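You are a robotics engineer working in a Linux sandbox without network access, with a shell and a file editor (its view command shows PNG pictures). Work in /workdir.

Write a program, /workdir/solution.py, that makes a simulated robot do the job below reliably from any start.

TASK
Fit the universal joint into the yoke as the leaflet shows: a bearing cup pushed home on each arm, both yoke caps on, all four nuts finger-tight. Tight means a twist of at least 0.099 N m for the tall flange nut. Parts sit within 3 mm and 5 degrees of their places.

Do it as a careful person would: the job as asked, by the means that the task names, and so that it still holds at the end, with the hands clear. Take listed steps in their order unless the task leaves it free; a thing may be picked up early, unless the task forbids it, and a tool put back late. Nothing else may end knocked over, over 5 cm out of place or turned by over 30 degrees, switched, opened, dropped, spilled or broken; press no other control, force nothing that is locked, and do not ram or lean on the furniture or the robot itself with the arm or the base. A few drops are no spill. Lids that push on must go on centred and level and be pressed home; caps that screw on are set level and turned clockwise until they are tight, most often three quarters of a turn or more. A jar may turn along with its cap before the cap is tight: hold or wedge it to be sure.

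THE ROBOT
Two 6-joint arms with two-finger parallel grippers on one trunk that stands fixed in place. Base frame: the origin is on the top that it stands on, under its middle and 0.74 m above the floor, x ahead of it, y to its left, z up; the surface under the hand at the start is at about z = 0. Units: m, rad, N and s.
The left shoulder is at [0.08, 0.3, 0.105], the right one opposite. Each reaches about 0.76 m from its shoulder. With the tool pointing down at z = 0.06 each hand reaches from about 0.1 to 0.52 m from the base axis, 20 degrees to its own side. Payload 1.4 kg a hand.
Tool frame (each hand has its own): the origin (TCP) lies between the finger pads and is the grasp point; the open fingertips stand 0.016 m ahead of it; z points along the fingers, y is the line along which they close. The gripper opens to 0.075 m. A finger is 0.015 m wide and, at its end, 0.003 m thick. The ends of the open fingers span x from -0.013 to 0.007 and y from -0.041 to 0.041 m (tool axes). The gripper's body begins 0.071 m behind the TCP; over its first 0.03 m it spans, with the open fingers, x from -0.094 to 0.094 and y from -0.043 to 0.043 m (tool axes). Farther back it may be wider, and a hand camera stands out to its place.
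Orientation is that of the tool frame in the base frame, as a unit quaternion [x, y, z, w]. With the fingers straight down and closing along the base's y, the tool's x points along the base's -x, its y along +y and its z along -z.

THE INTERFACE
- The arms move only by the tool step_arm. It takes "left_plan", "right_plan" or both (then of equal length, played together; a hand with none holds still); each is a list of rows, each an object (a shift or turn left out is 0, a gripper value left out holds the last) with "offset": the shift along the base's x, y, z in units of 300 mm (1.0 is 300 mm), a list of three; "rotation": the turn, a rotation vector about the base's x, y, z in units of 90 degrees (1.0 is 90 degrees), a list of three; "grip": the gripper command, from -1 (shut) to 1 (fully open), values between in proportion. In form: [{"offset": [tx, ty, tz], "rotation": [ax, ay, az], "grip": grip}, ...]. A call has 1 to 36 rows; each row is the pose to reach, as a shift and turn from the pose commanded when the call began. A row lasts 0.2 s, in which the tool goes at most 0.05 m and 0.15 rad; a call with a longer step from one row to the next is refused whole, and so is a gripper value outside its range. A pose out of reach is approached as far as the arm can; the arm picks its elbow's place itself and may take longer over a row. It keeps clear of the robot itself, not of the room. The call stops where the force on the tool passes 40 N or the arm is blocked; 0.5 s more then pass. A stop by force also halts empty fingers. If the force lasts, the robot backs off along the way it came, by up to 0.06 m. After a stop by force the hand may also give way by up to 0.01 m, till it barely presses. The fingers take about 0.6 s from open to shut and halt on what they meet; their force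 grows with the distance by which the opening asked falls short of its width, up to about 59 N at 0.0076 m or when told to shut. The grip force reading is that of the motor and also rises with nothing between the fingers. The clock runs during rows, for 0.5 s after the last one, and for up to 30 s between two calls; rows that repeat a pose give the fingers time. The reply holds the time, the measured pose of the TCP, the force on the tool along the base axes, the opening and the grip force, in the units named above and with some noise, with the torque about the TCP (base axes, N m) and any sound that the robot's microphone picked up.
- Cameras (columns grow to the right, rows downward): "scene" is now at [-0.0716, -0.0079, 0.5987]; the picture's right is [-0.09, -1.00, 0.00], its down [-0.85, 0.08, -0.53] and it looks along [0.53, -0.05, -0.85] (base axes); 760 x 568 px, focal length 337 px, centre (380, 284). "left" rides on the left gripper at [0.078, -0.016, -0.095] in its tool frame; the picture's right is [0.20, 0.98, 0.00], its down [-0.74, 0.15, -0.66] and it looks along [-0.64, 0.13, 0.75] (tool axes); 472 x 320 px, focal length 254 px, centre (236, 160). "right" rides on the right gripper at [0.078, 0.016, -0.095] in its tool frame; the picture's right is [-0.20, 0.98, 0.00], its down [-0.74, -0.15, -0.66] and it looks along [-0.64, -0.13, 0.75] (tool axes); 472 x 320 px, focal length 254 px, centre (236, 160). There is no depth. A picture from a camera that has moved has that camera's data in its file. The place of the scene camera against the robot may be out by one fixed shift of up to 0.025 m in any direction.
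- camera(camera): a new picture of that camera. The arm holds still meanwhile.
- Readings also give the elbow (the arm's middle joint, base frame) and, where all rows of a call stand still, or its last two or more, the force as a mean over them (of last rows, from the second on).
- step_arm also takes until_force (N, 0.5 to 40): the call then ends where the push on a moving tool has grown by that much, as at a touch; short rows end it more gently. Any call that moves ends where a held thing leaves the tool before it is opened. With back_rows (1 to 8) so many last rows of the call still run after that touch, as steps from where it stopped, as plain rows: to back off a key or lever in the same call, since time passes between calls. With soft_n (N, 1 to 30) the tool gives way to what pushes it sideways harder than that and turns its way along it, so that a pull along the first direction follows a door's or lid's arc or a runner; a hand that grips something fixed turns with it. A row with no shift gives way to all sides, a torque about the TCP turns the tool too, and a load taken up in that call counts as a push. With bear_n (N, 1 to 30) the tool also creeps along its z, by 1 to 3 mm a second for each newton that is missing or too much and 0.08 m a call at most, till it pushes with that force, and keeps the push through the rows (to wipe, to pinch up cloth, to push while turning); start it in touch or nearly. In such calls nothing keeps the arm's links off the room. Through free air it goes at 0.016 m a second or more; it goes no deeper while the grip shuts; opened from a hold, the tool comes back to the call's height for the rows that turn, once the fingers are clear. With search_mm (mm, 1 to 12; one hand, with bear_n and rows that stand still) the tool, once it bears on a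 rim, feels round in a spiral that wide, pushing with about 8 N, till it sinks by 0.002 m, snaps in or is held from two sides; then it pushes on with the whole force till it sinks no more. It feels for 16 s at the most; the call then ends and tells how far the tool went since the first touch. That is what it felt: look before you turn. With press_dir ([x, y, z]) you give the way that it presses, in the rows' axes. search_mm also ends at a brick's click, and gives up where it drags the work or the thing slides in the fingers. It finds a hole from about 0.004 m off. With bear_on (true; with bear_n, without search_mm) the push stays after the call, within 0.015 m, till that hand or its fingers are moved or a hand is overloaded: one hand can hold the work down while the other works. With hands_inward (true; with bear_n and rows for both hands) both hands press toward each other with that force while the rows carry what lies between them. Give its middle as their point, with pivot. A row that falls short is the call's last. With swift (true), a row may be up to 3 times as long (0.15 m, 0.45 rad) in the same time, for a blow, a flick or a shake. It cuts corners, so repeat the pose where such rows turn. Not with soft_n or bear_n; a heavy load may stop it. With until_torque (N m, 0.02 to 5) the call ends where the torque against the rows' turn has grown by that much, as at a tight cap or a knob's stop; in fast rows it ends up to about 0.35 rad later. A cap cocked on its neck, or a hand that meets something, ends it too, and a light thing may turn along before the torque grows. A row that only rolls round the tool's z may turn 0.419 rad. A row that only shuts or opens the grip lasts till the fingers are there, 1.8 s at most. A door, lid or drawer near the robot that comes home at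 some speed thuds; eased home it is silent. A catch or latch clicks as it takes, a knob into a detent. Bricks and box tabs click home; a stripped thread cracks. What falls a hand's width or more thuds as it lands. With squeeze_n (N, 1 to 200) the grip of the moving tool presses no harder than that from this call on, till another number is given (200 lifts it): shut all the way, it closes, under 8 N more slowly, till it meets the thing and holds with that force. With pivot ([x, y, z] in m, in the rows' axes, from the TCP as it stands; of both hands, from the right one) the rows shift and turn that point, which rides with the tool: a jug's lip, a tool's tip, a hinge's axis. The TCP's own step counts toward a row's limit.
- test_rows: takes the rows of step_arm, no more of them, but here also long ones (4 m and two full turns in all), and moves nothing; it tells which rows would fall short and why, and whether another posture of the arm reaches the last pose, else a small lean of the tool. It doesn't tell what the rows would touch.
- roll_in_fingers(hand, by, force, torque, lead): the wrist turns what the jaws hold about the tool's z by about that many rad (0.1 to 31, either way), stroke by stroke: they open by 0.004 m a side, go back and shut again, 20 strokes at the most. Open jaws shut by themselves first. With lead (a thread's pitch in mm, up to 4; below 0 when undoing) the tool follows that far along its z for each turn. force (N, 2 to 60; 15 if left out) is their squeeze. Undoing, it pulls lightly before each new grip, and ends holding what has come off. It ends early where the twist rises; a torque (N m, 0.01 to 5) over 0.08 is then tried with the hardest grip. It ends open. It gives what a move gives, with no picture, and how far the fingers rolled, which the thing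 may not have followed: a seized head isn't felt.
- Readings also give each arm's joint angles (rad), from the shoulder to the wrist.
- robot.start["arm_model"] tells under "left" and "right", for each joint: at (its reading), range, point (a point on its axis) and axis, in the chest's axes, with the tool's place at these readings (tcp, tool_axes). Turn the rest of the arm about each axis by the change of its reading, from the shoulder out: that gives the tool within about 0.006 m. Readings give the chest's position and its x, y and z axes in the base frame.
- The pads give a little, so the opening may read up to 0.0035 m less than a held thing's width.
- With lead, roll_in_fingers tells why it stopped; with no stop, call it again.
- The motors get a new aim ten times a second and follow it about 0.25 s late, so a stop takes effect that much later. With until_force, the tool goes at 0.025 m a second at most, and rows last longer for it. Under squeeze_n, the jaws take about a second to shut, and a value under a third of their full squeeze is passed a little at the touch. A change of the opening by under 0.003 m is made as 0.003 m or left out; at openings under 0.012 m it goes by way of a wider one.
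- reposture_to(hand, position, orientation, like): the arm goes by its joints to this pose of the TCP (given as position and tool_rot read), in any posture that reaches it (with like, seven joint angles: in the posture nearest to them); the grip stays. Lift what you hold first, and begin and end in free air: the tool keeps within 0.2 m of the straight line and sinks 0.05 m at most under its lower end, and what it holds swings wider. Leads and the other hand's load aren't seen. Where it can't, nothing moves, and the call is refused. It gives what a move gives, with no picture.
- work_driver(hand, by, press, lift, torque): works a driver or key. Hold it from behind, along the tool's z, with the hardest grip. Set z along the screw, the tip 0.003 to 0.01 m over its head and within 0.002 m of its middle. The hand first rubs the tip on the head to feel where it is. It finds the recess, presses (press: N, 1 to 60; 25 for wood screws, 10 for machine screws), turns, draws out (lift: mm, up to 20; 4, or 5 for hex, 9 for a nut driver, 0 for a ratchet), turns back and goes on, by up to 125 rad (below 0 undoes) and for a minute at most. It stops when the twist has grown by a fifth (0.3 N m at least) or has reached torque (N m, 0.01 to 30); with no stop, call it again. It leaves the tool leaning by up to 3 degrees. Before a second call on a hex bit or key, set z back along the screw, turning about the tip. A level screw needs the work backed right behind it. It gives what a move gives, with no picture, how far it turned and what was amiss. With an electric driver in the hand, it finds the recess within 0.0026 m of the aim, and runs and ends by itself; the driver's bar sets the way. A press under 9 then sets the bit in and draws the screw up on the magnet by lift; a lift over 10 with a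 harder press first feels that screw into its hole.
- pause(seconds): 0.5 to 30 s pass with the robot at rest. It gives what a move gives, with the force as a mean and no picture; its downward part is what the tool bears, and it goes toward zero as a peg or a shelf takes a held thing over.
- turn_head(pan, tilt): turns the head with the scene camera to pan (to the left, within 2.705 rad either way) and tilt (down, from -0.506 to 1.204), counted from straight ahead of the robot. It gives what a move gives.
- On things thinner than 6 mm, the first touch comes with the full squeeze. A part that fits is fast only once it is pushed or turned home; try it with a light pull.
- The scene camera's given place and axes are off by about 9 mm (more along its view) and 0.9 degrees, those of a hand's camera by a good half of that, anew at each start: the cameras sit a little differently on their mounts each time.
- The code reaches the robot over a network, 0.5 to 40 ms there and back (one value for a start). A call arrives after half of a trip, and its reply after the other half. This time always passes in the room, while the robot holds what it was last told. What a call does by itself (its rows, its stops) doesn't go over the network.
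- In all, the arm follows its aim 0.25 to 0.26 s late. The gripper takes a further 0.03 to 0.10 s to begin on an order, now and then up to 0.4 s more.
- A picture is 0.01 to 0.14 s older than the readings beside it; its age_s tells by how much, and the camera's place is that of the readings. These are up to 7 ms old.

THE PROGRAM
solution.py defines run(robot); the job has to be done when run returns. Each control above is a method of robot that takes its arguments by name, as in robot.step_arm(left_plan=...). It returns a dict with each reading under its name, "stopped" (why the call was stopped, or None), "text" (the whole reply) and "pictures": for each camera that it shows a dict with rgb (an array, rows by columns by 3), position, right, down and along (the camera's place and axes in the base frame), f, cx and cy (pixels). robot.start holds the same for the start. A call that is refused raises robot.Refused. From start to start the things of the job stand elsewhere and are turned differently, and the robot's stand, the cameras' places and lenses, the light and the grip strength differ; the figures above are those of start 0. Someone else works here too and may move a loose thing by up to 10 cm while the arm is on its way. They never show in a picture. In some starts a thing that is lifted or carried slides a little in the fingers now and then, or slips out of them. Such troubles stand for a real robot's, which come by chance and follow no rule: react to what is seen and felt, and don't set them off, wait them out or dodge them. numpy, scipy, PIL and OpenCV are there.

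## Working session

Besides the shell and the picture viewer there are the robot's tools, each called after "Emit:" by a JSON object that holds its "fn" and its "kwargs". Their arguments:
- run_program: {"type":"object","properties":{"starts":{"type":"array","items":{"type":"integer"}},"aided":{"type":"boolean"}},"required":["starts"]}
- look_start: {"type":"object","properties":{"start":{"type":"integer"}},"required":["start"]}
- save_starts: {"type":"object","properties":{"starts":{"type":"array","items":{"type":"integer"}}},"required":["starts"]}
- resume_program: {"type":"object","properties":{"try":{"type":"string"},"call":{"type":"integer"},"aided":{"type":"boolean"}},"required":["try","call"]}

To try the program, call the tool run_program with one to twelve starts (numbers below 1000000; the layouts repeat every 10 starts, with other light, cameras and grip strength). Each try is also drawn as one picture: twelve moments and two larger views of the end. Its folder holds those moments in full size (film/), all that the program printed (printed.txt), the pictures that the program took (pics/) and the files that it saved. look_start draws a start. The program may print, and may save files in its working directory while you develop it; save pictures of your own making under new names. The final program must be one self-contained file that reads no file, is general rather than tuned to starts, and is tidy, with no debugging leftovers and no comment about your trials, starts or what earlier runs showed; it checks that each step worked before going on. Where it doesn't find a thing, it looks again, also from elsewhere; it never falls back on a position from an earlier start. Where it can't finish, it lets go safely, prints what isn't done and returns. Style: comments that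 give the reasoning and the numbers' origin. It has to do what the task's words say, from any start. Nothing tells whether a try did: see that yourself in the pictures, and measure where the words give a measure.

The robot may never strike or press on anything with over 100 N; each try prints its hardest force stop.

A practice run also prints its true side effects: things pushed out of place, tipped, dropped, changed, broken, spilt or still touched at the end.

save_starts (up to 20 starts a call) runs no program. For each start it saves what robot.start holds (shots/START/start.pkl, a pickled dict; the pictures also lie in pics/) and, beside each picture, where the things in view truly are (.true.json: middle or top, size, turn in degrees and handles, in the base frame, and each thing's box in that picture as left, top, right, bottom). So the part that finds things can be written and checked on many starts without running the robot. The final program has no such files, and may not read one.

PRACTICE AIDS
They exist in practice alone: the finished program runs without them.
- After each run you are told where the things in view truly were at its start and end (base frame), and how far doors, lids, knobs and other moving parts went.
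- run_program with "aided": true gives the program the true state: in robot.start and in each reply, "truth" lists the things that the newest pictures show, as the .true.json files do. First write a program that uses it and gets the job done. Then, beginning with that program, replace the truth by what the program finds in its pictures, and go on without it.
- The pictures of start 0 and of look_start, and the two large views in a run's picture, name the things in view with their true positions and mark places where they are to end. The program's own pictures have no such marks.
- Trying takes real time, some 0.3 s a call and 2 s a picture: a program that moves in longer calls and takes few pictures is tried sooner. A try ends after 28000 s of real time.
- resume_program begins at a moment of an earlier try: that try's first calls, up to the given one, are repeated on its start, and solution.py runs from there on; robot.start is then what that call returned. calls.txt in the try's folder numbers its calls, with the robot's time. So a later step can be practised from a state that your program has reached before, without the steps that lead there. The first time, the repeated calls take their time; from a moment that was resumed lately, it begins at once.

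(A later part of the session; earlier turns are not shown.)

Emit:
{"fn": "run_program", "kwargs": {"starts": [154,155,156,157,158,159,160,163,166,181,182,191]}}

```text
start 154: the program ran to its end; ended at 1627 s after 935 calls; force stops 0; side effects: none; picture: runs/057_start154/film.png
truly, at the start (base frame, m): new joint spider middle [0.175, 0.176, 0.012], turned -137.0 degrees; bearing cup middle [0.263, -0.201, 0.022], turned -90.0 degrees; bearing cup middle [0.263, -0.257, 0.022], turned -90.0 degrees; bearing cup middle [0.263, -0.313, 0.022], turned -90.0 degrees; bearing cup middle [0.262, -0.369, 0.022], turned -90.0 degrees; yoke cap middle [0.222, 0.08, 0.01], turned 173.0 degrees; yoke cap middle [0.413, 0.262, 0.01], turned -24.0 degrees; tall flange nut middle [0.142, -0.447, 0.007], turned -141.0 degrees; tall flange nut middle [0.365, -0.203, 0.007], turned 70.0 degrees; tall flange nut middle [0.389, -0.002, 0.007], turned 126.0 degrees; tall flange nut middle [0.161, -0.052, 0.007], turned 172.0 degrees; joint parts board middle [0.231, -0.285, 0.008], turned -90.0 degrees; universal joint leaflet middle [0.535, -0.06, 0.133], turned -90.0 degrees; scrap tray middle [0.275, -0.51, 0.015], turned -90.0 degrees; brown float middle [0.325, -0.64, 0.01], turned -90.0 degrees; new float middle [0.235, -0.64, 0.01], turned -90.0 degrees
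truly, at the end (base frame, m): new joint spider middle [0.275, -0.046, 0.066], turned -90.0 degrees; bearing cup middle [0.243, -0.046, 0.066], turned -90.0 degrees; bearing cup middle [0.275, -0.079, 0.066], turned 0.0 degrees; bearing cup middle [0.308, -0.046, 0.066], turned 90.0 degrees; bearing cup middle [0.275, -0.013, 0.066], turned -180.0 degrees; yoke cap middle [0.275, -0.078, 0.076], turned 180.0 degrees; yoke cap middle [0.275, -0.012, 0.076], turned 0.0 degrees; tall flange nut middle [0.252, -0.012, 0.092], turned -18.0 degrees; tall flange nut middle [0.252, -0.078, 0.092], turned 41.0 degrees; tall flange nut middle [0.298, -0.012, 0.092], turned 101.0 degrees; tall flange nut middle [0.298, -0.078, 0.092], turned 63.0 degrees; scrap tray middle [0.275, -0.51, 0.015], turned -90.0 degrees; joint parts board middle [0.231, -0.285, 0.008], turned -90.0 degrees; universal joint leaflet middle [0.535, -0.06, 0.133], turned -90.0 degrees; brown float middle [0.325, -0.64, 0.01], turned -90.0 degrees; new float middle [0.235, -0.64, 0.01], turned -90.0 degrees
Working on the cup of the first free arm: the cup has slipped out of the fingers.
The joint is fitted and the nuts are tight.

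start 155: the program ran to its end; ended at 1934 s after 1044 calls; force stops 0; side effects: none; picture: runs/057_start155/film.png
truly, at the start (base frame, m): new joint spider middle [0.314, 0.206, 0.012], turned -77.0 degrees; bearing cup middle [0.296, -0.2, 0.022], turned -83.0 degrees; bearing cup middle [0.302, -0.255, 0.022], turned -83.0 degrees; bearing cup middle [0.309, -0.311, 0.022], turned -83.0 degrees; bearing cup middle [0.315, -0.367, 0.022], turned -83.0 degrees; yoke cap middle [0.165, 0.318, 0.01], turned 175.0 degrees; yoke cap middle [0.436, -0.045, 0.01], turned -133.0 degrees; tall flange nut middle [0.262, -0.219, 0.015], turned -145.0 degrees; tall flange nut middle [0.16, -0.241, 0.007], turned 174.0 degrees; tall flange nut middle [0.175, -0.097, 0.007], turned 58.0 degrees; tall flange nut middle [0.372, -0.138, 0.007], turned 176.0 degrees; joint parts board middle [0.274, -0.287, 0.008], turned -83.0 degrees; scrap tray middle [0.275, -0.51, 0.015], turned -90.0 degrees; universal joint leaflet middle [0.614, 0.04, 0.133], turned -94.0 degrees; brown float middle [0.325, -0.64, 0.01], turned -90.0 degrees; new float middle [0.235, -0.64, 0.01], turned -90.0 degrees
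truly, at the end (base frame, m): new joint spider middle [0.275, -0.046, 0.066], turned -90.0 degrees; bearing cup middle [0.275, -0.013, 0.066], turned -180.0 degrees; bearing cup middle [0.243, -0.046, 0.066], turned -90.0 degrees; bearing cup middle [0.308, -0.045, 0.066], turned 90.0 degrees; bearing cup middle [0.275, -0.079, 0.066], turned 0.0 degrees; yoke cap middle [0.275, -0.012, 0.076], turned 0.0 degrees; yoke cap middle [0.275, -0.078, 0.076], turned -180.0 degrees; tall flange nut middle [0.298, -0.012, 0.092], turned -139.0 degrees; tall flange nut middle [0.252, -0.078, 0.092], turned -19.0 degrees; tall flange nut middle [0.298, -0.078, 0.092], turned -16.0 degrees; tall flange nut middle [0.252, -0.012, 0.092], turned 163.0 degrees; joint parts board middle [0.274, -0.287, 0.008], turned -83.0 degrees; scrap tray middle [0.275, -0.51, 0.015], turned -90.0 degrees; brown float middle [0.325, -0.64, 0.01], turned -90.0 degrees; universal joint leaflet middle [0.614, 0.04, 0.133], turned -94.0 degrees; new float middle [0.235, -0.64, 0.01], turned -90.0 degrees
Working on the cup of the first saddle: the fingers did not close on the cup as they should.
Working on the second cap: the cap does not lie as it seemed to.
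The joint is fitted and the nuts are tight.

start 156: the program ran to its end; ended at 1902 s after 1078 calls; force stops 0; side effects: none; picture: runs/057_start156/film.png
truly, at the start (base frame, m): new joint spider middle [0.347, -0.018, 0.012], turned 107.0 degrees; bearing cup middle [0.297, -0.362, 0.022], turned -88.0 degrees; bearing cup middle [0.299, -0.418, 0.022], turned -88.0 degrees; bearing cup middle [0.3, -0.474, 0.022], turned -88.0 degrees; bearing cup middle [0.302, -0.53, 0.022], turned -88.0 degrees; yoke cap middle [0.107, -0.103, 0.01], turned -131.0 degrees; yoke cap middle [0.072, 0.119, 0.01], turned -108.0 degrees; tall flange nut middle [-0.037, -0.474, 0.007], turned -43.0 degrees; tall flange nut middle [0.315, -0.289, 0.007], turned -118.0 degrees; tall flange nut middle [0.355, -0.232, 0.007], turned -160.0 degrees; tall flange nut middle [0.263, -0.353, 0.015], turned 134.0 degrees; scrap tray middle [0.225, -0.66, 0.015], turned -90.0 degrees; joint parts board middle [0.267, -0.447, 0.008], turned -88.0 degrees; new float middle [0.185, -0.79, 0.01], turned -90.0 degrees; brown float middle [0.275, -0.79, 0.01], turned -90.0 degrees
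truly, at the end (base frame, m): new joint spider middle [0.226, -0.195, 0.066], turned 90.0 degrees; bearing cup middle [0.225, -0.162, 0.066], turned -180.0 degrees; bearing cup middle [0.225, -0.228, 0.066], turned 0.0 degrees; bearing cup middle [0.258, -0.195, 0.066], turned 90.0 degrees; bearing cup middle [0.193, -0.195, 0.066], turned -90.0 degrees; yoke cap middle [0.226, -0.228, 0.076], turned -180.0 degrees; yoke cap middle [0.225, -0.161, 0.076], turned -180.0 degrees; tall flange nut middle [0.248, -0.228, 0.092], turned 45.0 degrees; tall flange nut middle [0.202, -0.228, 0.092], turned -138.0 degrees; tall flange nut middle [0.202, -0.162, 0.092], turned -137.0 degrees; tall flange nut middle [0.248, -0.162, 0.092], turned 148.0 degrees; scrap tray middle [0.225, -0.66, 0.015], turned -90.0 degrees; joint parts board middle [0.27, -0.445, 0.008], turned -89.0 degrees; new float middle [0.185, -0.79, 0.01], turned -90.0 degrees; brown float middle [0.275, -0.79, 0.01], turned -90.0 degrees; universal joint leaflet middle [0.563, -0.139, 0.133], turned -90.0 degrees
Working on the cup of the first saddle: stopped in row 20 (right hand): the held thing left the tool; the commanded pose is now the measured one.
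Working on the cup of the first saddle: the cup has slipped out of the fingers.
Working on the cup of the first saddle: the fingers did not close on the cup as they should.
Working on the cup of the first saddle: the fingers did not close on the cup as they should.
Working on the cup of the first saddle: the fingers did not close on the cup as they should.
Working on the cup of the first saddle: the fingers did not close on the cup as they should.
Working on the cup of the first saddle: the cup has slipped out of the fingers.
Working on the cup of the second saddle: out of reach.
The joint is fitted and the nuts are tight.

start 157: the program ran to its end; ended at 1775 s after 1040 calls; force stops 0; side effects: none; picture: runs/057_start157/film.png
truly, at the start (base frame, m): new joint spider middle [0.194, 0.236, 0.012], turned -70.0 degrees; bearing cup middle [0.224, -0.232, 0.022], turned -95.0 degrees; bearing cup middle [0.219, -0.288, 0.022], turned -95.0 degrees; bearing cup middle [0.215, -0.344, 0.022], turned -95.0 degrees; yoke cap middle [0.34, 0.368, 0.01], turned 77.0 degrees; yoke cap middle [0.427, 0.235, 0.01], turned -127.0 degrees; tall flange nut middle [0.303, -0.163, 0.007], turned -79.0 degrees; tall flange nut middle [0.096, 0.001, 0.007], turned -111.0 degrees; tall flange nut middle [0.281, -0.237, 0.007], turned 125.0 degrees; tall flange nut middle [0.158, -0.233, 0.015], turned 87.0 degrees; universal joint leaflet middle [0.58, -0.128, 0.133], turned -99.0 degrees; joint parts board middle [0.185, -0.314, 0.008], turned -95.0 degrees; scrap tray middle [0.275, -0.51, 0.015], turned -90.0 degrees; brown float middle [0.325, -0.64, 0.01], turned -90.0 degrees; new float middle [0.235, -0.64, 0.01], turned -90.0 degrees
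truly, at the end (base frame, m): new joint spider middle [0.275, -0.046, 0.066], turned 180.0 degrees; bearing cup middle [0.275, -0.013, 0.066], turned 180.0 degrees; bearing cup middle [0.275, -0.079, 0.066], turned 180.0 degrees; bearing cup middle [0.243, -0.046, 0.066], turned -90.0 degrees; bearing cup middle [0.308, -0.046, 0.066], turned 90.0 degrees; yoke cap middle [0.275, -0.013, 0.076], turned 0.0 degrees; yoke cap middle [0.275, -0.077, 0.076], turned 180.0 degrees; tall flange nut middle [0.252, -0.078, 0.092], turned -77.0 degrees; tall flange nut middle [0.298, -0.078, 0.092], turned 163.0 degrees; tall flange nut middle [0.252, -0.012, 0.092], turned 103.0 degrees; tall flange nut middle [0.298, -0.012, 0.092], turned -15.0 degrees; scrap tray middle [0.275, -0.51, 0.015], turned -90.0 degrees; universal joint leaflet middle [0.58, -0.128, 0.133], turned -99.0 degrees; joint parts board middle [0.185, -0.313, 0.008], turned -95.0 degrees; brown float middle [0.325, -0.64, 0.01], turned -90.0 degrees; new float middle [0.235, -0.64, 0.01], turned -90.0 degrees
The joint is fitted and the nuts are tight.

start 158: the program ran to its end; ended at 1689 s after 1025 calls; force stops 0; side effects: none; picture: runs/057_start158/film.png
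truly, at the start (base frame, m): new joint spider middle [0.407, -0.025, 0.012], turned 99.0 degrees; bearing cup middle [0.316, -0.234, 0.022], turned -90.0 degrees; bearing cup middle [0.315, -0.29, 0.022], turned -90.0 degrees; bearing cup middle [0.315, -0.346, 0.022], turned -90.0 degrees; bearing cup middle [0.314, -0.402, 0.022], turned -90.0 degrees; yoke cap middle [0.418, 0.123, 0.01], turned -116.0 degrees; yoke cap middle [0.398, 0.244, 0.01], turned 141.0 degrees; tall flange nut middle [0.129, -0.229, 0.007], turned 18.0 degrees; tall flange nut middle [0.114, -0.043, 0.007], turned 134.0 degrees; tall flange nut middle [0.411, -0.178, 0.007], turned 34.0 degrees; tall flange nut middle [0.183, -0.073, 0.007], turned -54.0 degrees; joint parts board middle [0.283, -0.319, 0.008], turned -90.0 degrees; scrap tray middle [0.275, -0.51, 0.015], turned -90.0 degrees; universal joint leaflet middle [0.618, -0.109, 0.133], turned -97.0 degrees; brown float middle [0.325, -0.64, 0.01], turned -90.0 degrees; new float middle [0.235, -0.64, 0.01], turned -90.0 degrees
truly, at the end (base frame, m): new joint spider middle [0.276, -0.045, 0.066], turned 90.0 degrees; bearing cup middle [0.275, -0.013, 0.066], turned -180.0 degrees; bearing cup middle [0.275, -0.078, 0.066], turned 0.0 degrees; bearing cup middle [0.308, -0.045, 0.066], turned 90.0 degrees; bearing cup middle [0.243, -0.045, 0.066], turned -90.0 degrees; yoke cap middle [0.275, -0.078, 0.076], turned 179.0 degrees; yoke cap middle [0.275, -0.013, 0.076], turned 180.0 degrees; tall flange nut middle [0.298, -0.012, 0.092], turned 161.0 degrees; tall flange nut middle [0.252, -0.012, 0.092], turned 85.0 degrees; tall flange nut middle [0.252, -0.078, 0.092], turned 38.0 degrees; tall flange nut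 middle [0.298, -0.078, 0.092], turned -136.0 degrees; joint parts board middle [0.283, -0.32, 0.008], turned -91.0 degrees; scrap tray middle [0.275, -0.51, 0.015], turned -90.0 degrees; brown float middle [0.325, -0.64, 0.01], turned -90.0 degrees; universal joint leaflet middle [0.618, -0.109, 0.133], turned -97.0 degrees; new float middle [0.235, -0.64, 0.01], turned -90.0 degrees
The joint is fitted and the nuts are tight.

start 159: the program ran to its end; ended at 1773 s after 1042 calls; force stops 0; side effects: none; picture: runs/057_start159/film.png
truly, at the start (base frame, m): new joint spider middle [0.357, -0.038, 0.012], turned 80.0 degrees; bearing cup middle [0.305, -0.289, 0.022], turned -86.0 degrees; bearing cup middle [0.309, -0.345, 0.022], turned -86.0 degrees; bearing cup middle [0.314, -0.401, 0.022], turned -86.0 degrees; bearing cup middle [0.318, -0.457, 0.022], turned -86.0 degrees; yoke cap middle [0.409, 0.051, 0.01], turned 40.0 degrees; yoke cap middle [0.182, 0.176, 0.01], turned 135.0 degrees; tall flange nut middle [0.199, -0.201, 0.007], turned -51.0 degrees; tall flange nut middle [0.132, -0.164, 0.007], turned 67.0 degrees; tall flange nut middle [0.352, -0.221, 0.007], turned -88.0 degrees; joint parts board middle [0.28, -0.376, 0.008], turned -86.0 degrees; universal joint leaflet middle [0.589, -0.161, 0.133], turned -83.0 degrees; scrap tray middle [0.275, -0.61, 0.015], turned -90.0 degrees
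truly, at the end (base frame, m): new joint spider middle [0.276, -0.145, 0.066], turned 90.0 degrees; bearing cup middle [0.275, -0.179, 0.066], turned 0.0 degrees; bearing cup middle [0.243, -0.146, 0.066], turned -90.0 degrees; bearing cup middle [0.275, -0.113, 0.066], turned -180.0 degrees; bearing cup middle [0.308, -0.145, 0.066], turned 90.0 degrees; yoke cap middle [0.275, -0.178, 0.076], turned 0.0 degrees; yoke cap middle [0.276, -0.113, 0.076], turned 0.0 degrees; tall flange nut middle [0.298, -0.178, 0.092], turned -136.0 degrees; tall flange nut middle [0.252, -0.178, 0.092], turned -79.0 degrees; tall flange nut middle [0.252, -0.112, 0.092], turned 43.0 degrees; tall flange nut middle [0.298, -0.112, 0.092], turned 161.0 degrees; joint parts board middle [0.28, -0.374, 0.008], turned -85.0 degrees; scrap tray middle [0.275, -0.61, 0.015], turned -90.0 degrees; universal joint leaflet middle [0.589, -0.161, 0.133], turned -83.0 degrees; brown float middle [0.325, -0.74, 0.01], turned -90.0 degrees; new float middle [0.235, -0.74, 0.01], turned -90.0 degrees
Working on the cup of the second free arm: the cup has slipped out of the fingers.
Working on the first nut: there is no way to take the nut.
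The joint is fitted and the nuts are tight.

start 160: the program ran to its end; ended at 2117 s after 1174 calls; force stops 0; side effects: none; picture: runs/057_start160/film.png
truly, at the start (base frame, m): new joint spider middle [0.285, 0.007, 0.012], turned 167.0 degrees; bearing cup middle [0.314, -0.264, 0.022], turned -36.0 degrees; bearing cup middle [0.36, -0.296, 0.022], turned -36.0 degrees; bearing cup middle [0.405, -0.329, 0.022], turned -36.0 degrees; bearing cup middle [0.45, -0.362, 0.022], turned -36.0 degrees; yoke cap middle [0.217, 0.09, 0.01], turned -96.0 degrees; yoke cap middle [0.175, 0.16, 0.01], turned 166.0 degrees; tall flange nut middle [0.385, -0.044, 0.007], turned 90.0 degrees; tall flange nut middle [0.409, -0.232, 0.007], turned 94.0 degrees; tall flange nut middle [0.159, -0.143, 0.007], turned 134.0 degrees; tall flange nut middle [0.328, -0.377, 0.015], turned 149.0 degrees; joint parts board middle [0.364, -0.339, 0.008], turned -36.0 degrees; scrap tray middle [0.555, -0.449, 0.015], turned -45.0 degrees; universal joint leaflet middle [0.463, 0.071, 0.133], turned -46.0 degrees; new float middle [0.619, -0.569, 0.01], turned -45.0 degrees; brown float middle [0.682, -0.506, 0.01], turned -45.0 degrees
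truly, at the end (base frame, m): new joint spider middle [0.226, -0.12, 0.066], turned 135.0 degrees; bearing cup middle [0.249, -0.143, 0.066], turned 45.0 degrees; bearing cup middle [0.203, -0.097, 0.066], turned -135.0 degrees; bearing cup middle [0.25, -0.097, 0.066], turned 135.0 degrees; bearing cup middle [0.203, -0.143, 0.066], turned -45.0 degrees; yoke cap middle [0.249, -0.144, 0.076], turned -136.0 degrees; yoke cap middle [0.203, -0.097, 0.076], turned 45.0 degrees; tall flange nut middle [0.266, -0.127, 0.092], turned -108.0 degrees; tall flange nut middle [0.233, -0.16, 0.092], turned 86.0 degrees; tall flange nut middle [0.219, -0.081, 0.092], turned 27.0 degrees; tall flange nut middle [0.187, -0.113, 0.092], turned 132.0 degrees; joint parts board middle [0.364, -0.339, 0.008], turned -36.0 degrees; scrap tray middle [0.555, -0.449, 0.015], turned -45.0 degrees; new float middle [0.619, -0.569, 0.01], turned -45.0 degrees; brown float middle [0.682, -0.506, 0.01], turned -45.0 degrees; universal joint leaflet middle [0.463, 0.071, 0.133], turned -46.0 degrees
Working on the cup of the first saddle: the cup is no longer where it was.
Working on the cup of the first saddle: the fingers did not close on the cup as they should.
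Working on the cup of the second saddle: stopped in row 14 (right hand): the held thing left the tool; the commanded pose is now the measured one.
Working on the cup of the second saddle: the cup has slipped out of the fingers.
Working on the first nut: the nut is no longer where it was.
Working on the fourth nut: the nut is no longer where it was.
Working on the fourth nut: stopped in row 18 (right hand): the held thing left the tool; the commanded pose is now the measured one.
Working on the fourth nut: the nut has slipped out of the fingers.
Working on the fourth nut: there is no way to take the nut.
Working on the fourth nut: the fourth nut is not in its place.
The joint is fitted and the nuts are tight.

start 163: the program ran to its end; ended at 1783 s after 963 calls; force stops 0; side effects: none; picture: runs/057_start163/film.png
truly, at the start (base frame, m): new joint spider middle [0.191, -0.35, 0.012], turned 131.0 degrees; bearing cup middle [0.369, -0.311, 0.022], turned -46.0 degrees; bearing cup middle [0.408, -0.351, 0.022], turned -46.0 degrees; bearing cup middle [0.447, -0.391, 0.022], turned -46.0 degrees; bearing cup middle [0.486, -0.431, 0.022], turned -46.0 degrees; yoke cap middle [0.312, -0.079, 0.01], turned -154.0 degrees; yoke cap middle [0.034, 0.156, 0.01], turned -102.0 degrees; tall flange nut middle [0.308, -0.444, 0.007], turned -7.0 degrees; tall flange nut middle [0.216, -0.048, 0.007], turned -128.0 degrees; tall flange nut middle [0.397, -0.172, 0.007], turned 83.0 degrees; tall flange nut middle [0.546, -0.309, 0.007], turned -164.0 degrees; joint parts board middle [0.405, -0.394, 0.008], turned -46.0 degrees; scrap tray middle [0.555, -0.52, 0.015], turned -45.0 degrees; universal joint leaflet middle [0.484, 0.036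, 0.133], turned -39.0 degrees; brown float middle [0.682, -0.576, 0.01], turned -45.0 degrees; new float middle [0.619, -0.64, 0.01], turned -45.0 degrees
truly, at the end (base frame, m): new joint spider middle [0.227, -0.191, 0.066], turned 135.0 degrees; bearing cup middle [0.25, -0.215, 0.066], turned 45.0 degrees; bearing cup middle [0.204, -0.168, 0.066], turned -135.0 degrees; bearing cup middle [0.25, -0.168, 0.066], turned 135.0 degrees; bearing cup middle [0.204, -0.214, 0.066], turned -45.0 degrees; yoke cap middle [0.25, -0.214, 0.076], turned -135.0 degrees; yoke cap middle [0.203, -0.168, 0.076], turned 45.0 degrees; tall flange nut middle [0.266, -0.198, 0.092], turned 26.0 degrees; tall flange nut middle [0.219, -0.151, 0.092], turned -155.0 degrees; tall flange nut middle [0.187, -0.184, 0.092], turned 88.0 degrees; tall flange nut middle [0.233, -0.231, 0.092], turned -156.0 degrees; joint parts board middle [0.405, -0.394, 0.008], turned -46.0 degrees; scrap tray middle [0.555, -0.52, 0.015], turned -45.0 degrees; universal joint leaflet middle [0.484, 0.036, 0.133], turned -39.0 degrees; new float middle [0.619, -0.64, 0.01], turned -45.0 degrees; brown float middle [0.682, -0.576, 0.01], turned -45.0 degrees
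Working on the cup of the second free arm: there is no way to take the cup.
Working on the first cap: the cap is no longer where it was.
The joint is fitted and the nuts are tight.

start 166: the program ran to its end; ended at 1610 s after 896 calls; force stops 0; side effects: none; picture: runs/057_start166/film.png
truly, at the start (base frame, m): new joint spider middle [0.347, -0.018, 0.012], turned 107.0 degrees; bearing cup middle [0.297, -0.362, 0.022], turned -88.0 degrees; bearing cup middle [0.299, -0.418, 0.022], turned -88.0 degrees; bearing cup middle [0.3, -0.474, 0.022], turned -88.0 degrees; bearing cup middle [0.302, -0.53, 0.022], turned -88.0 degrees; yoke cap middle [0.107, -0.103, 0.01], turned -131.0 degrees; yoke cap middle [0.072, 0.119, 0.01], turned -108.0 degrees; tall flange nut middle [-0.037, -0.474, 0.007], turned -43.0 degrees; tall flange nut middle [0.315, -0.289, 0.007], turned -118.0 degrees; tall flange nut middle [0.355, -0.232, 0.007], turned -160.0 degrees; tall flange nut middle [0.263, -0.353, 0.015], turned 134.0 degrees; scrap tray middle [0.225, -0.66, 0.015], turned -90.0 degrees; joint parts board middle [0.267, -0.447, 0.008], turned -88.0 degrees; new float middle [0.185, -0.79, 0.01], turned -90.0 degrees; brown float middle [0.275, -0.79, 0.01], turned -90.0 degrees
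truly, at the end (base frame, m): new joint spider middle [0.225, -0.196, 0.066], turned 90.0 degrees; bearing cup middle [0.258, -0.195, 0.066], turned 90.0 degrees; bearing cup middle [0.193, -0.196, 0.066], turned -90.0 degrees; bearing cup middle [0.225, -0.228, 0.066], turned 0.0 degrees; bearing cup middle [0.225, -0.162, 0.066], turned 180.0 degrees; yoke cap middle [0.225, -0.228, 0.076], turned -179.0 degrees; yoke cap middle [0.225, -0.162, 0.076], turned -179.0 degrees; tall flange nut middle [0.202, -0.228, 0.092], turned 43.0 degrees; tall flange nut middle [0.248, -0.228, 0.092], turned -138.0 degrees; tall flange nut middle [0.248, -0.162, 0.092], turned 161.0 degrees; tall flange nut middle [0.202, -0.162, 0.092], turned 103.0 degrees; scrap tray middle [0.225, -0.66, 0.015], turned -90.0 degrees; joint parts board middle [0.267, -0.448, 0.008], turned -88.0 degrees; new float middle [0.185, -0.79, 0.01], turned -90.0 degrees; brown float middle [0.275, -0.79, 0.01], turned -90.0 degrees; universal joint leaflet middle [0.563, -0.139, 0.133], turned -90.0 degrees
Working on the first cap: the cap is no longer where it was.
Working on the first cap: the cap does not lie as it seemed to.
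The joint is fitted and the nuts are tight.

start 181: the program ran to its end; ended at 2032 s after 1066 calls; force stops 0; side effects: none; picture: runs/057_start181/film.png
truly, at the start (base frame, m): new joint spider middle [0.214, 0.04, 0.012], turned 157.0 degrees; bearing cup middle [0.359, -0.176, 0.022], turned -50.0 degrees; bearing cup middle [0.395, -0.219, 0.022], turned -50.0 degrees; bearing cup middle [0.431, -0.262, 0.022], turned -50.0 degrees; bearing cup middle [0.467, -0.305, 0.022], turned -50.0 degrees; yoke cap middle [0.116, 0.001, 0.01], turned -12.0 degrees; yoke cap middle [0.106, -0.17, 0.01], turned -39.0 degrees; tall flange nut middle [0.183, -0.212, 0.007], turned 79.0 degrees; tall flange nut middle [0.305, -0.409, 0.007], turned -99.0 degrees; tall flange nut middle [0.592, -0.27, 0.007], turned -17.0 degrees; joint parts board middle [0.388, -0.261, 0.008], turned -50.0 degrees; scrap tray middle [0.555, -0.449, 0.015], turned -45.0 degrees; universal joint leaflet middle [0.493, 0.064, 0.133], turned -58.0 degrees; new float middle [0.619, -0.569, 0.01], turned -45.0 degrees; brown float middle [0.682, -0.506, 0.01], turned -45.0 degrees
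truly, at the end (base frame, m): new joint spider middle [0.227, -0.12, 0.066], turned 135.0 degrees; bearing cup middle [0.204, -0.143, 0.066], turned -45.0 degrees; bearing cup middle [0.25, -0.097, 0.066], turned 135.0 degrees; bearing cup middle [0.204, -0.097, 0.066], turned -135.0 degrees; bearing cup middle [0.25, -0.144, 0.066], turned 45.0 degrees; yoke cap middle [0.203, -0.097, 0.076], turned 44.0 degrees; yoke cap middle [0.25, -0.144, 0.076], turned 45.0 degrees; tall flange nut middle [0.266, -0.127, 0.092], turned 87.0 degrees; tall flange nut middle [0.187, -0.113, 0.092], turned -33.0 degrees; tall flange nut middle [0.233, -0.16, 0.092], turned -35.0 degrees; tall flange nut middle [0.219, -0.081, 0.092], turned 5.0 degrees; scrap tray middle [0.555, -0.449, 0.015], turned -45.0 degrees; joint parts board middle [0.387, -0.26, 0.008], turned -50.0 degrees; new float middle [0.619, -0.569, 0.01], turned -45.0 degrees; universal joint leaflet middle [0.493, 0.064, 0.133], turned -58.0 degrees; brown float middle [0.682, -0.506, 0.01], turned -45.0 degrees
Looking for a nut: there is no clear way.
The joint is fitted and the nuts are tight.

start 182: the program ran to its end; ended at 1805 s after 958 calls; force stops 0; side effects: none; picture: runs/057_start182/film.png
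truly, at the start (base frame, m): new joint spider middle [0.154, 0.006, 0.012], turned -22.0 degrees; bearing cup middle [0.225, -0.27, 0.022], turned -94.0 degrees; bearing cup middle [0.221, -0.326, 0.022], turned -94.0 degrees; bearing cup middle [0.217, -0.382, 0.022], turned -94.0 degrees; yoke cap middle [0.359, 0.048, 0.01], turned 4.0 degrees; yoke cap middle [0.148, 0.163, 0.01], turned -8.0 degrees; tall flange nut middle [0.327, -0.086, 0.017], turned 103.0 degrees; tall flange nut middle [0.28, -0.38, 0.007], turned 33.0 degrees; tall flange nut middle [0.363, -0.105, 0.007], turned -75.0 degrees; tall flange nut middle [0.259, -0.197, 0.007], turned -156.0 degrees; joint parts board middle [0.187, -0.352, 0.008], turned -94.0 degrees; universal joint leaflet middle [0.571, -0.068, 0.133], turned -98.0 degrees; scrap tray middle [0.275, -0.56, 0.015], turned -90.0 degrees; brown float middle [0.325, -0.69, 0.01], turned -90.0 degrees; new float middle [0.235, -0.69, 0.01], turned -90.0 degrees
truly, at the end (base frame, m): new joint spider middle [0.275, -0.096, 0.066], turned 0.0 degrees; bearing cup middle [0.275, -0.063, 0.066], turned 180.0 degrees; bearing cup middle [0.275, -0.129, 0.066], turned 0.0 degrees; bearing cup middle [0.243, -0.096, 0.066], turned -90.0 degrees; bearing cup middle [0.308, -0.095, 0.066], turned 90.0 degrees; yoke cap middle [0.275, -0.129, 0.076], turned 0.0 degrees; yoke cap middle [0.275, -0.062, 0.076], turned 180.0 degrees; tall flange nut middle [0.298, -0.128, 0.092], turned 136.0 degrees; tall flange nut middle [0.298, -0.062, 0.092], turned 42.0 degrees; tall flange nut middle [0.252, -0.062, 0.092], turned -136.0 degrees; tall flange nut middle [0.252, -0.128, 0.092], turned -138.0 degrees; scrap tray middle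 [0.275, -0.56, 0.015], turned -90.0 degrees; joint parts board middle [0.187, -0.351, 0.008], turned -94.0 degrees; brown float middle [0.325, -0.69, 0.01], turned -90.0 degrees; new float middle [0.235, -0.69, 0.01], turned -90.0 degrees; universal joint leaflet middle [0.571, -0.068, 0.133], turned -98.0 degrees
Working on the cup of the first free arm: there is no way to take the cup.
Working on the first nut: the hand met something.
The joint is fitted and the nuts are tight.

start 191: the program ran to its end; ended at 3085 s after 2203 calls; force stops 59, the hardest at 55 N; side effects: none; picture: runs/057_start191/film.png
truly, at the start (base frame, m): new joint spider middle [0.214, 0.04, 0.012], turned 157.0 degrees; bearing cup middle [0.359, -0.176, 0.022], turned -50.0 degrees; bearing cup middle [0.395, -0.219, 0.022], turned -50.0 degrees; bearing cup middle [0.431, -0.262, 0.022], turned -50.0 degrees; bearing cup middle [0.467, -0.305, 0.022], turned -50.0 degrees; yoke cap middle [0.116, 0.001, 0.01], turned -12.0 degrees; yoke cap middle [0.106, -0.17, 0.01], turned -39.0 degrees; tall flange nut middle [0.183, -0.212, 0.007], turned 79.0 degrees; tall flange nut middle [0.305, -0.409, 0.007], turned -99.0 degrees; tall flange nut middle [0.592, -0.27, 0.007], turned -17.0 degrees; joint parts board middle [0.388, -0.261, 0.008], turned -50.0 degrees; scrap tray middle [0.555, -0.449, 0.015], turned -45.0 degrees; universal joint leaflet middle [0.493, 0.064, 0.133], turned -58.0 degrees; new float middle [0.619, -0.569, 0.01], turned -45.0 degrees; brown float middle [0.682, -0.506, 0.01], turned -45.0 degrees
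truly, at the end (base frame, m): new joint spider middle [0.226, -0.119, 0.066], turned 135.0 degrees; bearing cup middle [0.249, -0.142, 0.066], turned 45.0 degrees; bearing cup middle [0.202, -0.096, 0.066], turned -135.0 degrees; bearing cup middle [0.248, -0.096, 0.066], turned 135.0 degrees; bearing cup middle [0.203, -0.142, 0.066], turned -45.0 degrees; yoke cap middle [0.204, -0.097, 0.076], turned 45.0 degrees; yoke cap middle [0.249, -0.144, 0.076], turned 45.0 degrees; tall flange nut middle [0.236, -0.159, 0.104], turned -57.0 degrees; tall flange nut middle [0.266, -0.127, 0.092], turned -91.0 degrees; tall flange nut middle [0.187, -0.113, 0.092], turned 29.0 degrees; tall flange nut middle [0.233, -0.16, 0.092], turned -25.0 degrees; joint parts board middle [0.388, -0.262, 0.008], turned -50.0 degrees; scrap tray middle [0.555, -0.449, 0.015], turned -45.0 degrees; new float middle [0.619, -0.569, 0.01], turned -45.0 degrees; universal joint leaflet middle [0.493, 0.064, 0.133], turned -58.0 degrees; brown float middle [0.682, -0.506, 0.01], turned -45.0 degrees
Working on the first cap: the cap is no longer where it was.
Working on the first nut: the nut has slipped out of the fingers.
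Working on the third nut: the third nut does not go in.
Working on the third nut: the nut has slipped out of the fingers.
Working on the third nut: the third nut does not go in.
Working on the third nut: the third nut does not go in.
Working on the third nut: the third nut does not go in.
Working on the third nut: the third nut does not go in.
Working on the third nut: the third nut does not go in.
Working on the third nut: the third nut does not go in.
Working on the third nut: the arm is held back.
Working on the third nut: the third nut does not go in.
Working on the third nut: the third nut does not go in.
Working on the third nut: the third nut does not go in.
Working on the third nut: the nut does not get into line.
Working on the third nut: the third nut does not go in.
Working on the third nut: the third nut does not go in.
Working on the third nut: the third nut does not follow the fingers.
Stopped: the third nut takes too many steps.
Not done: the third nut, the fourth nut.
```

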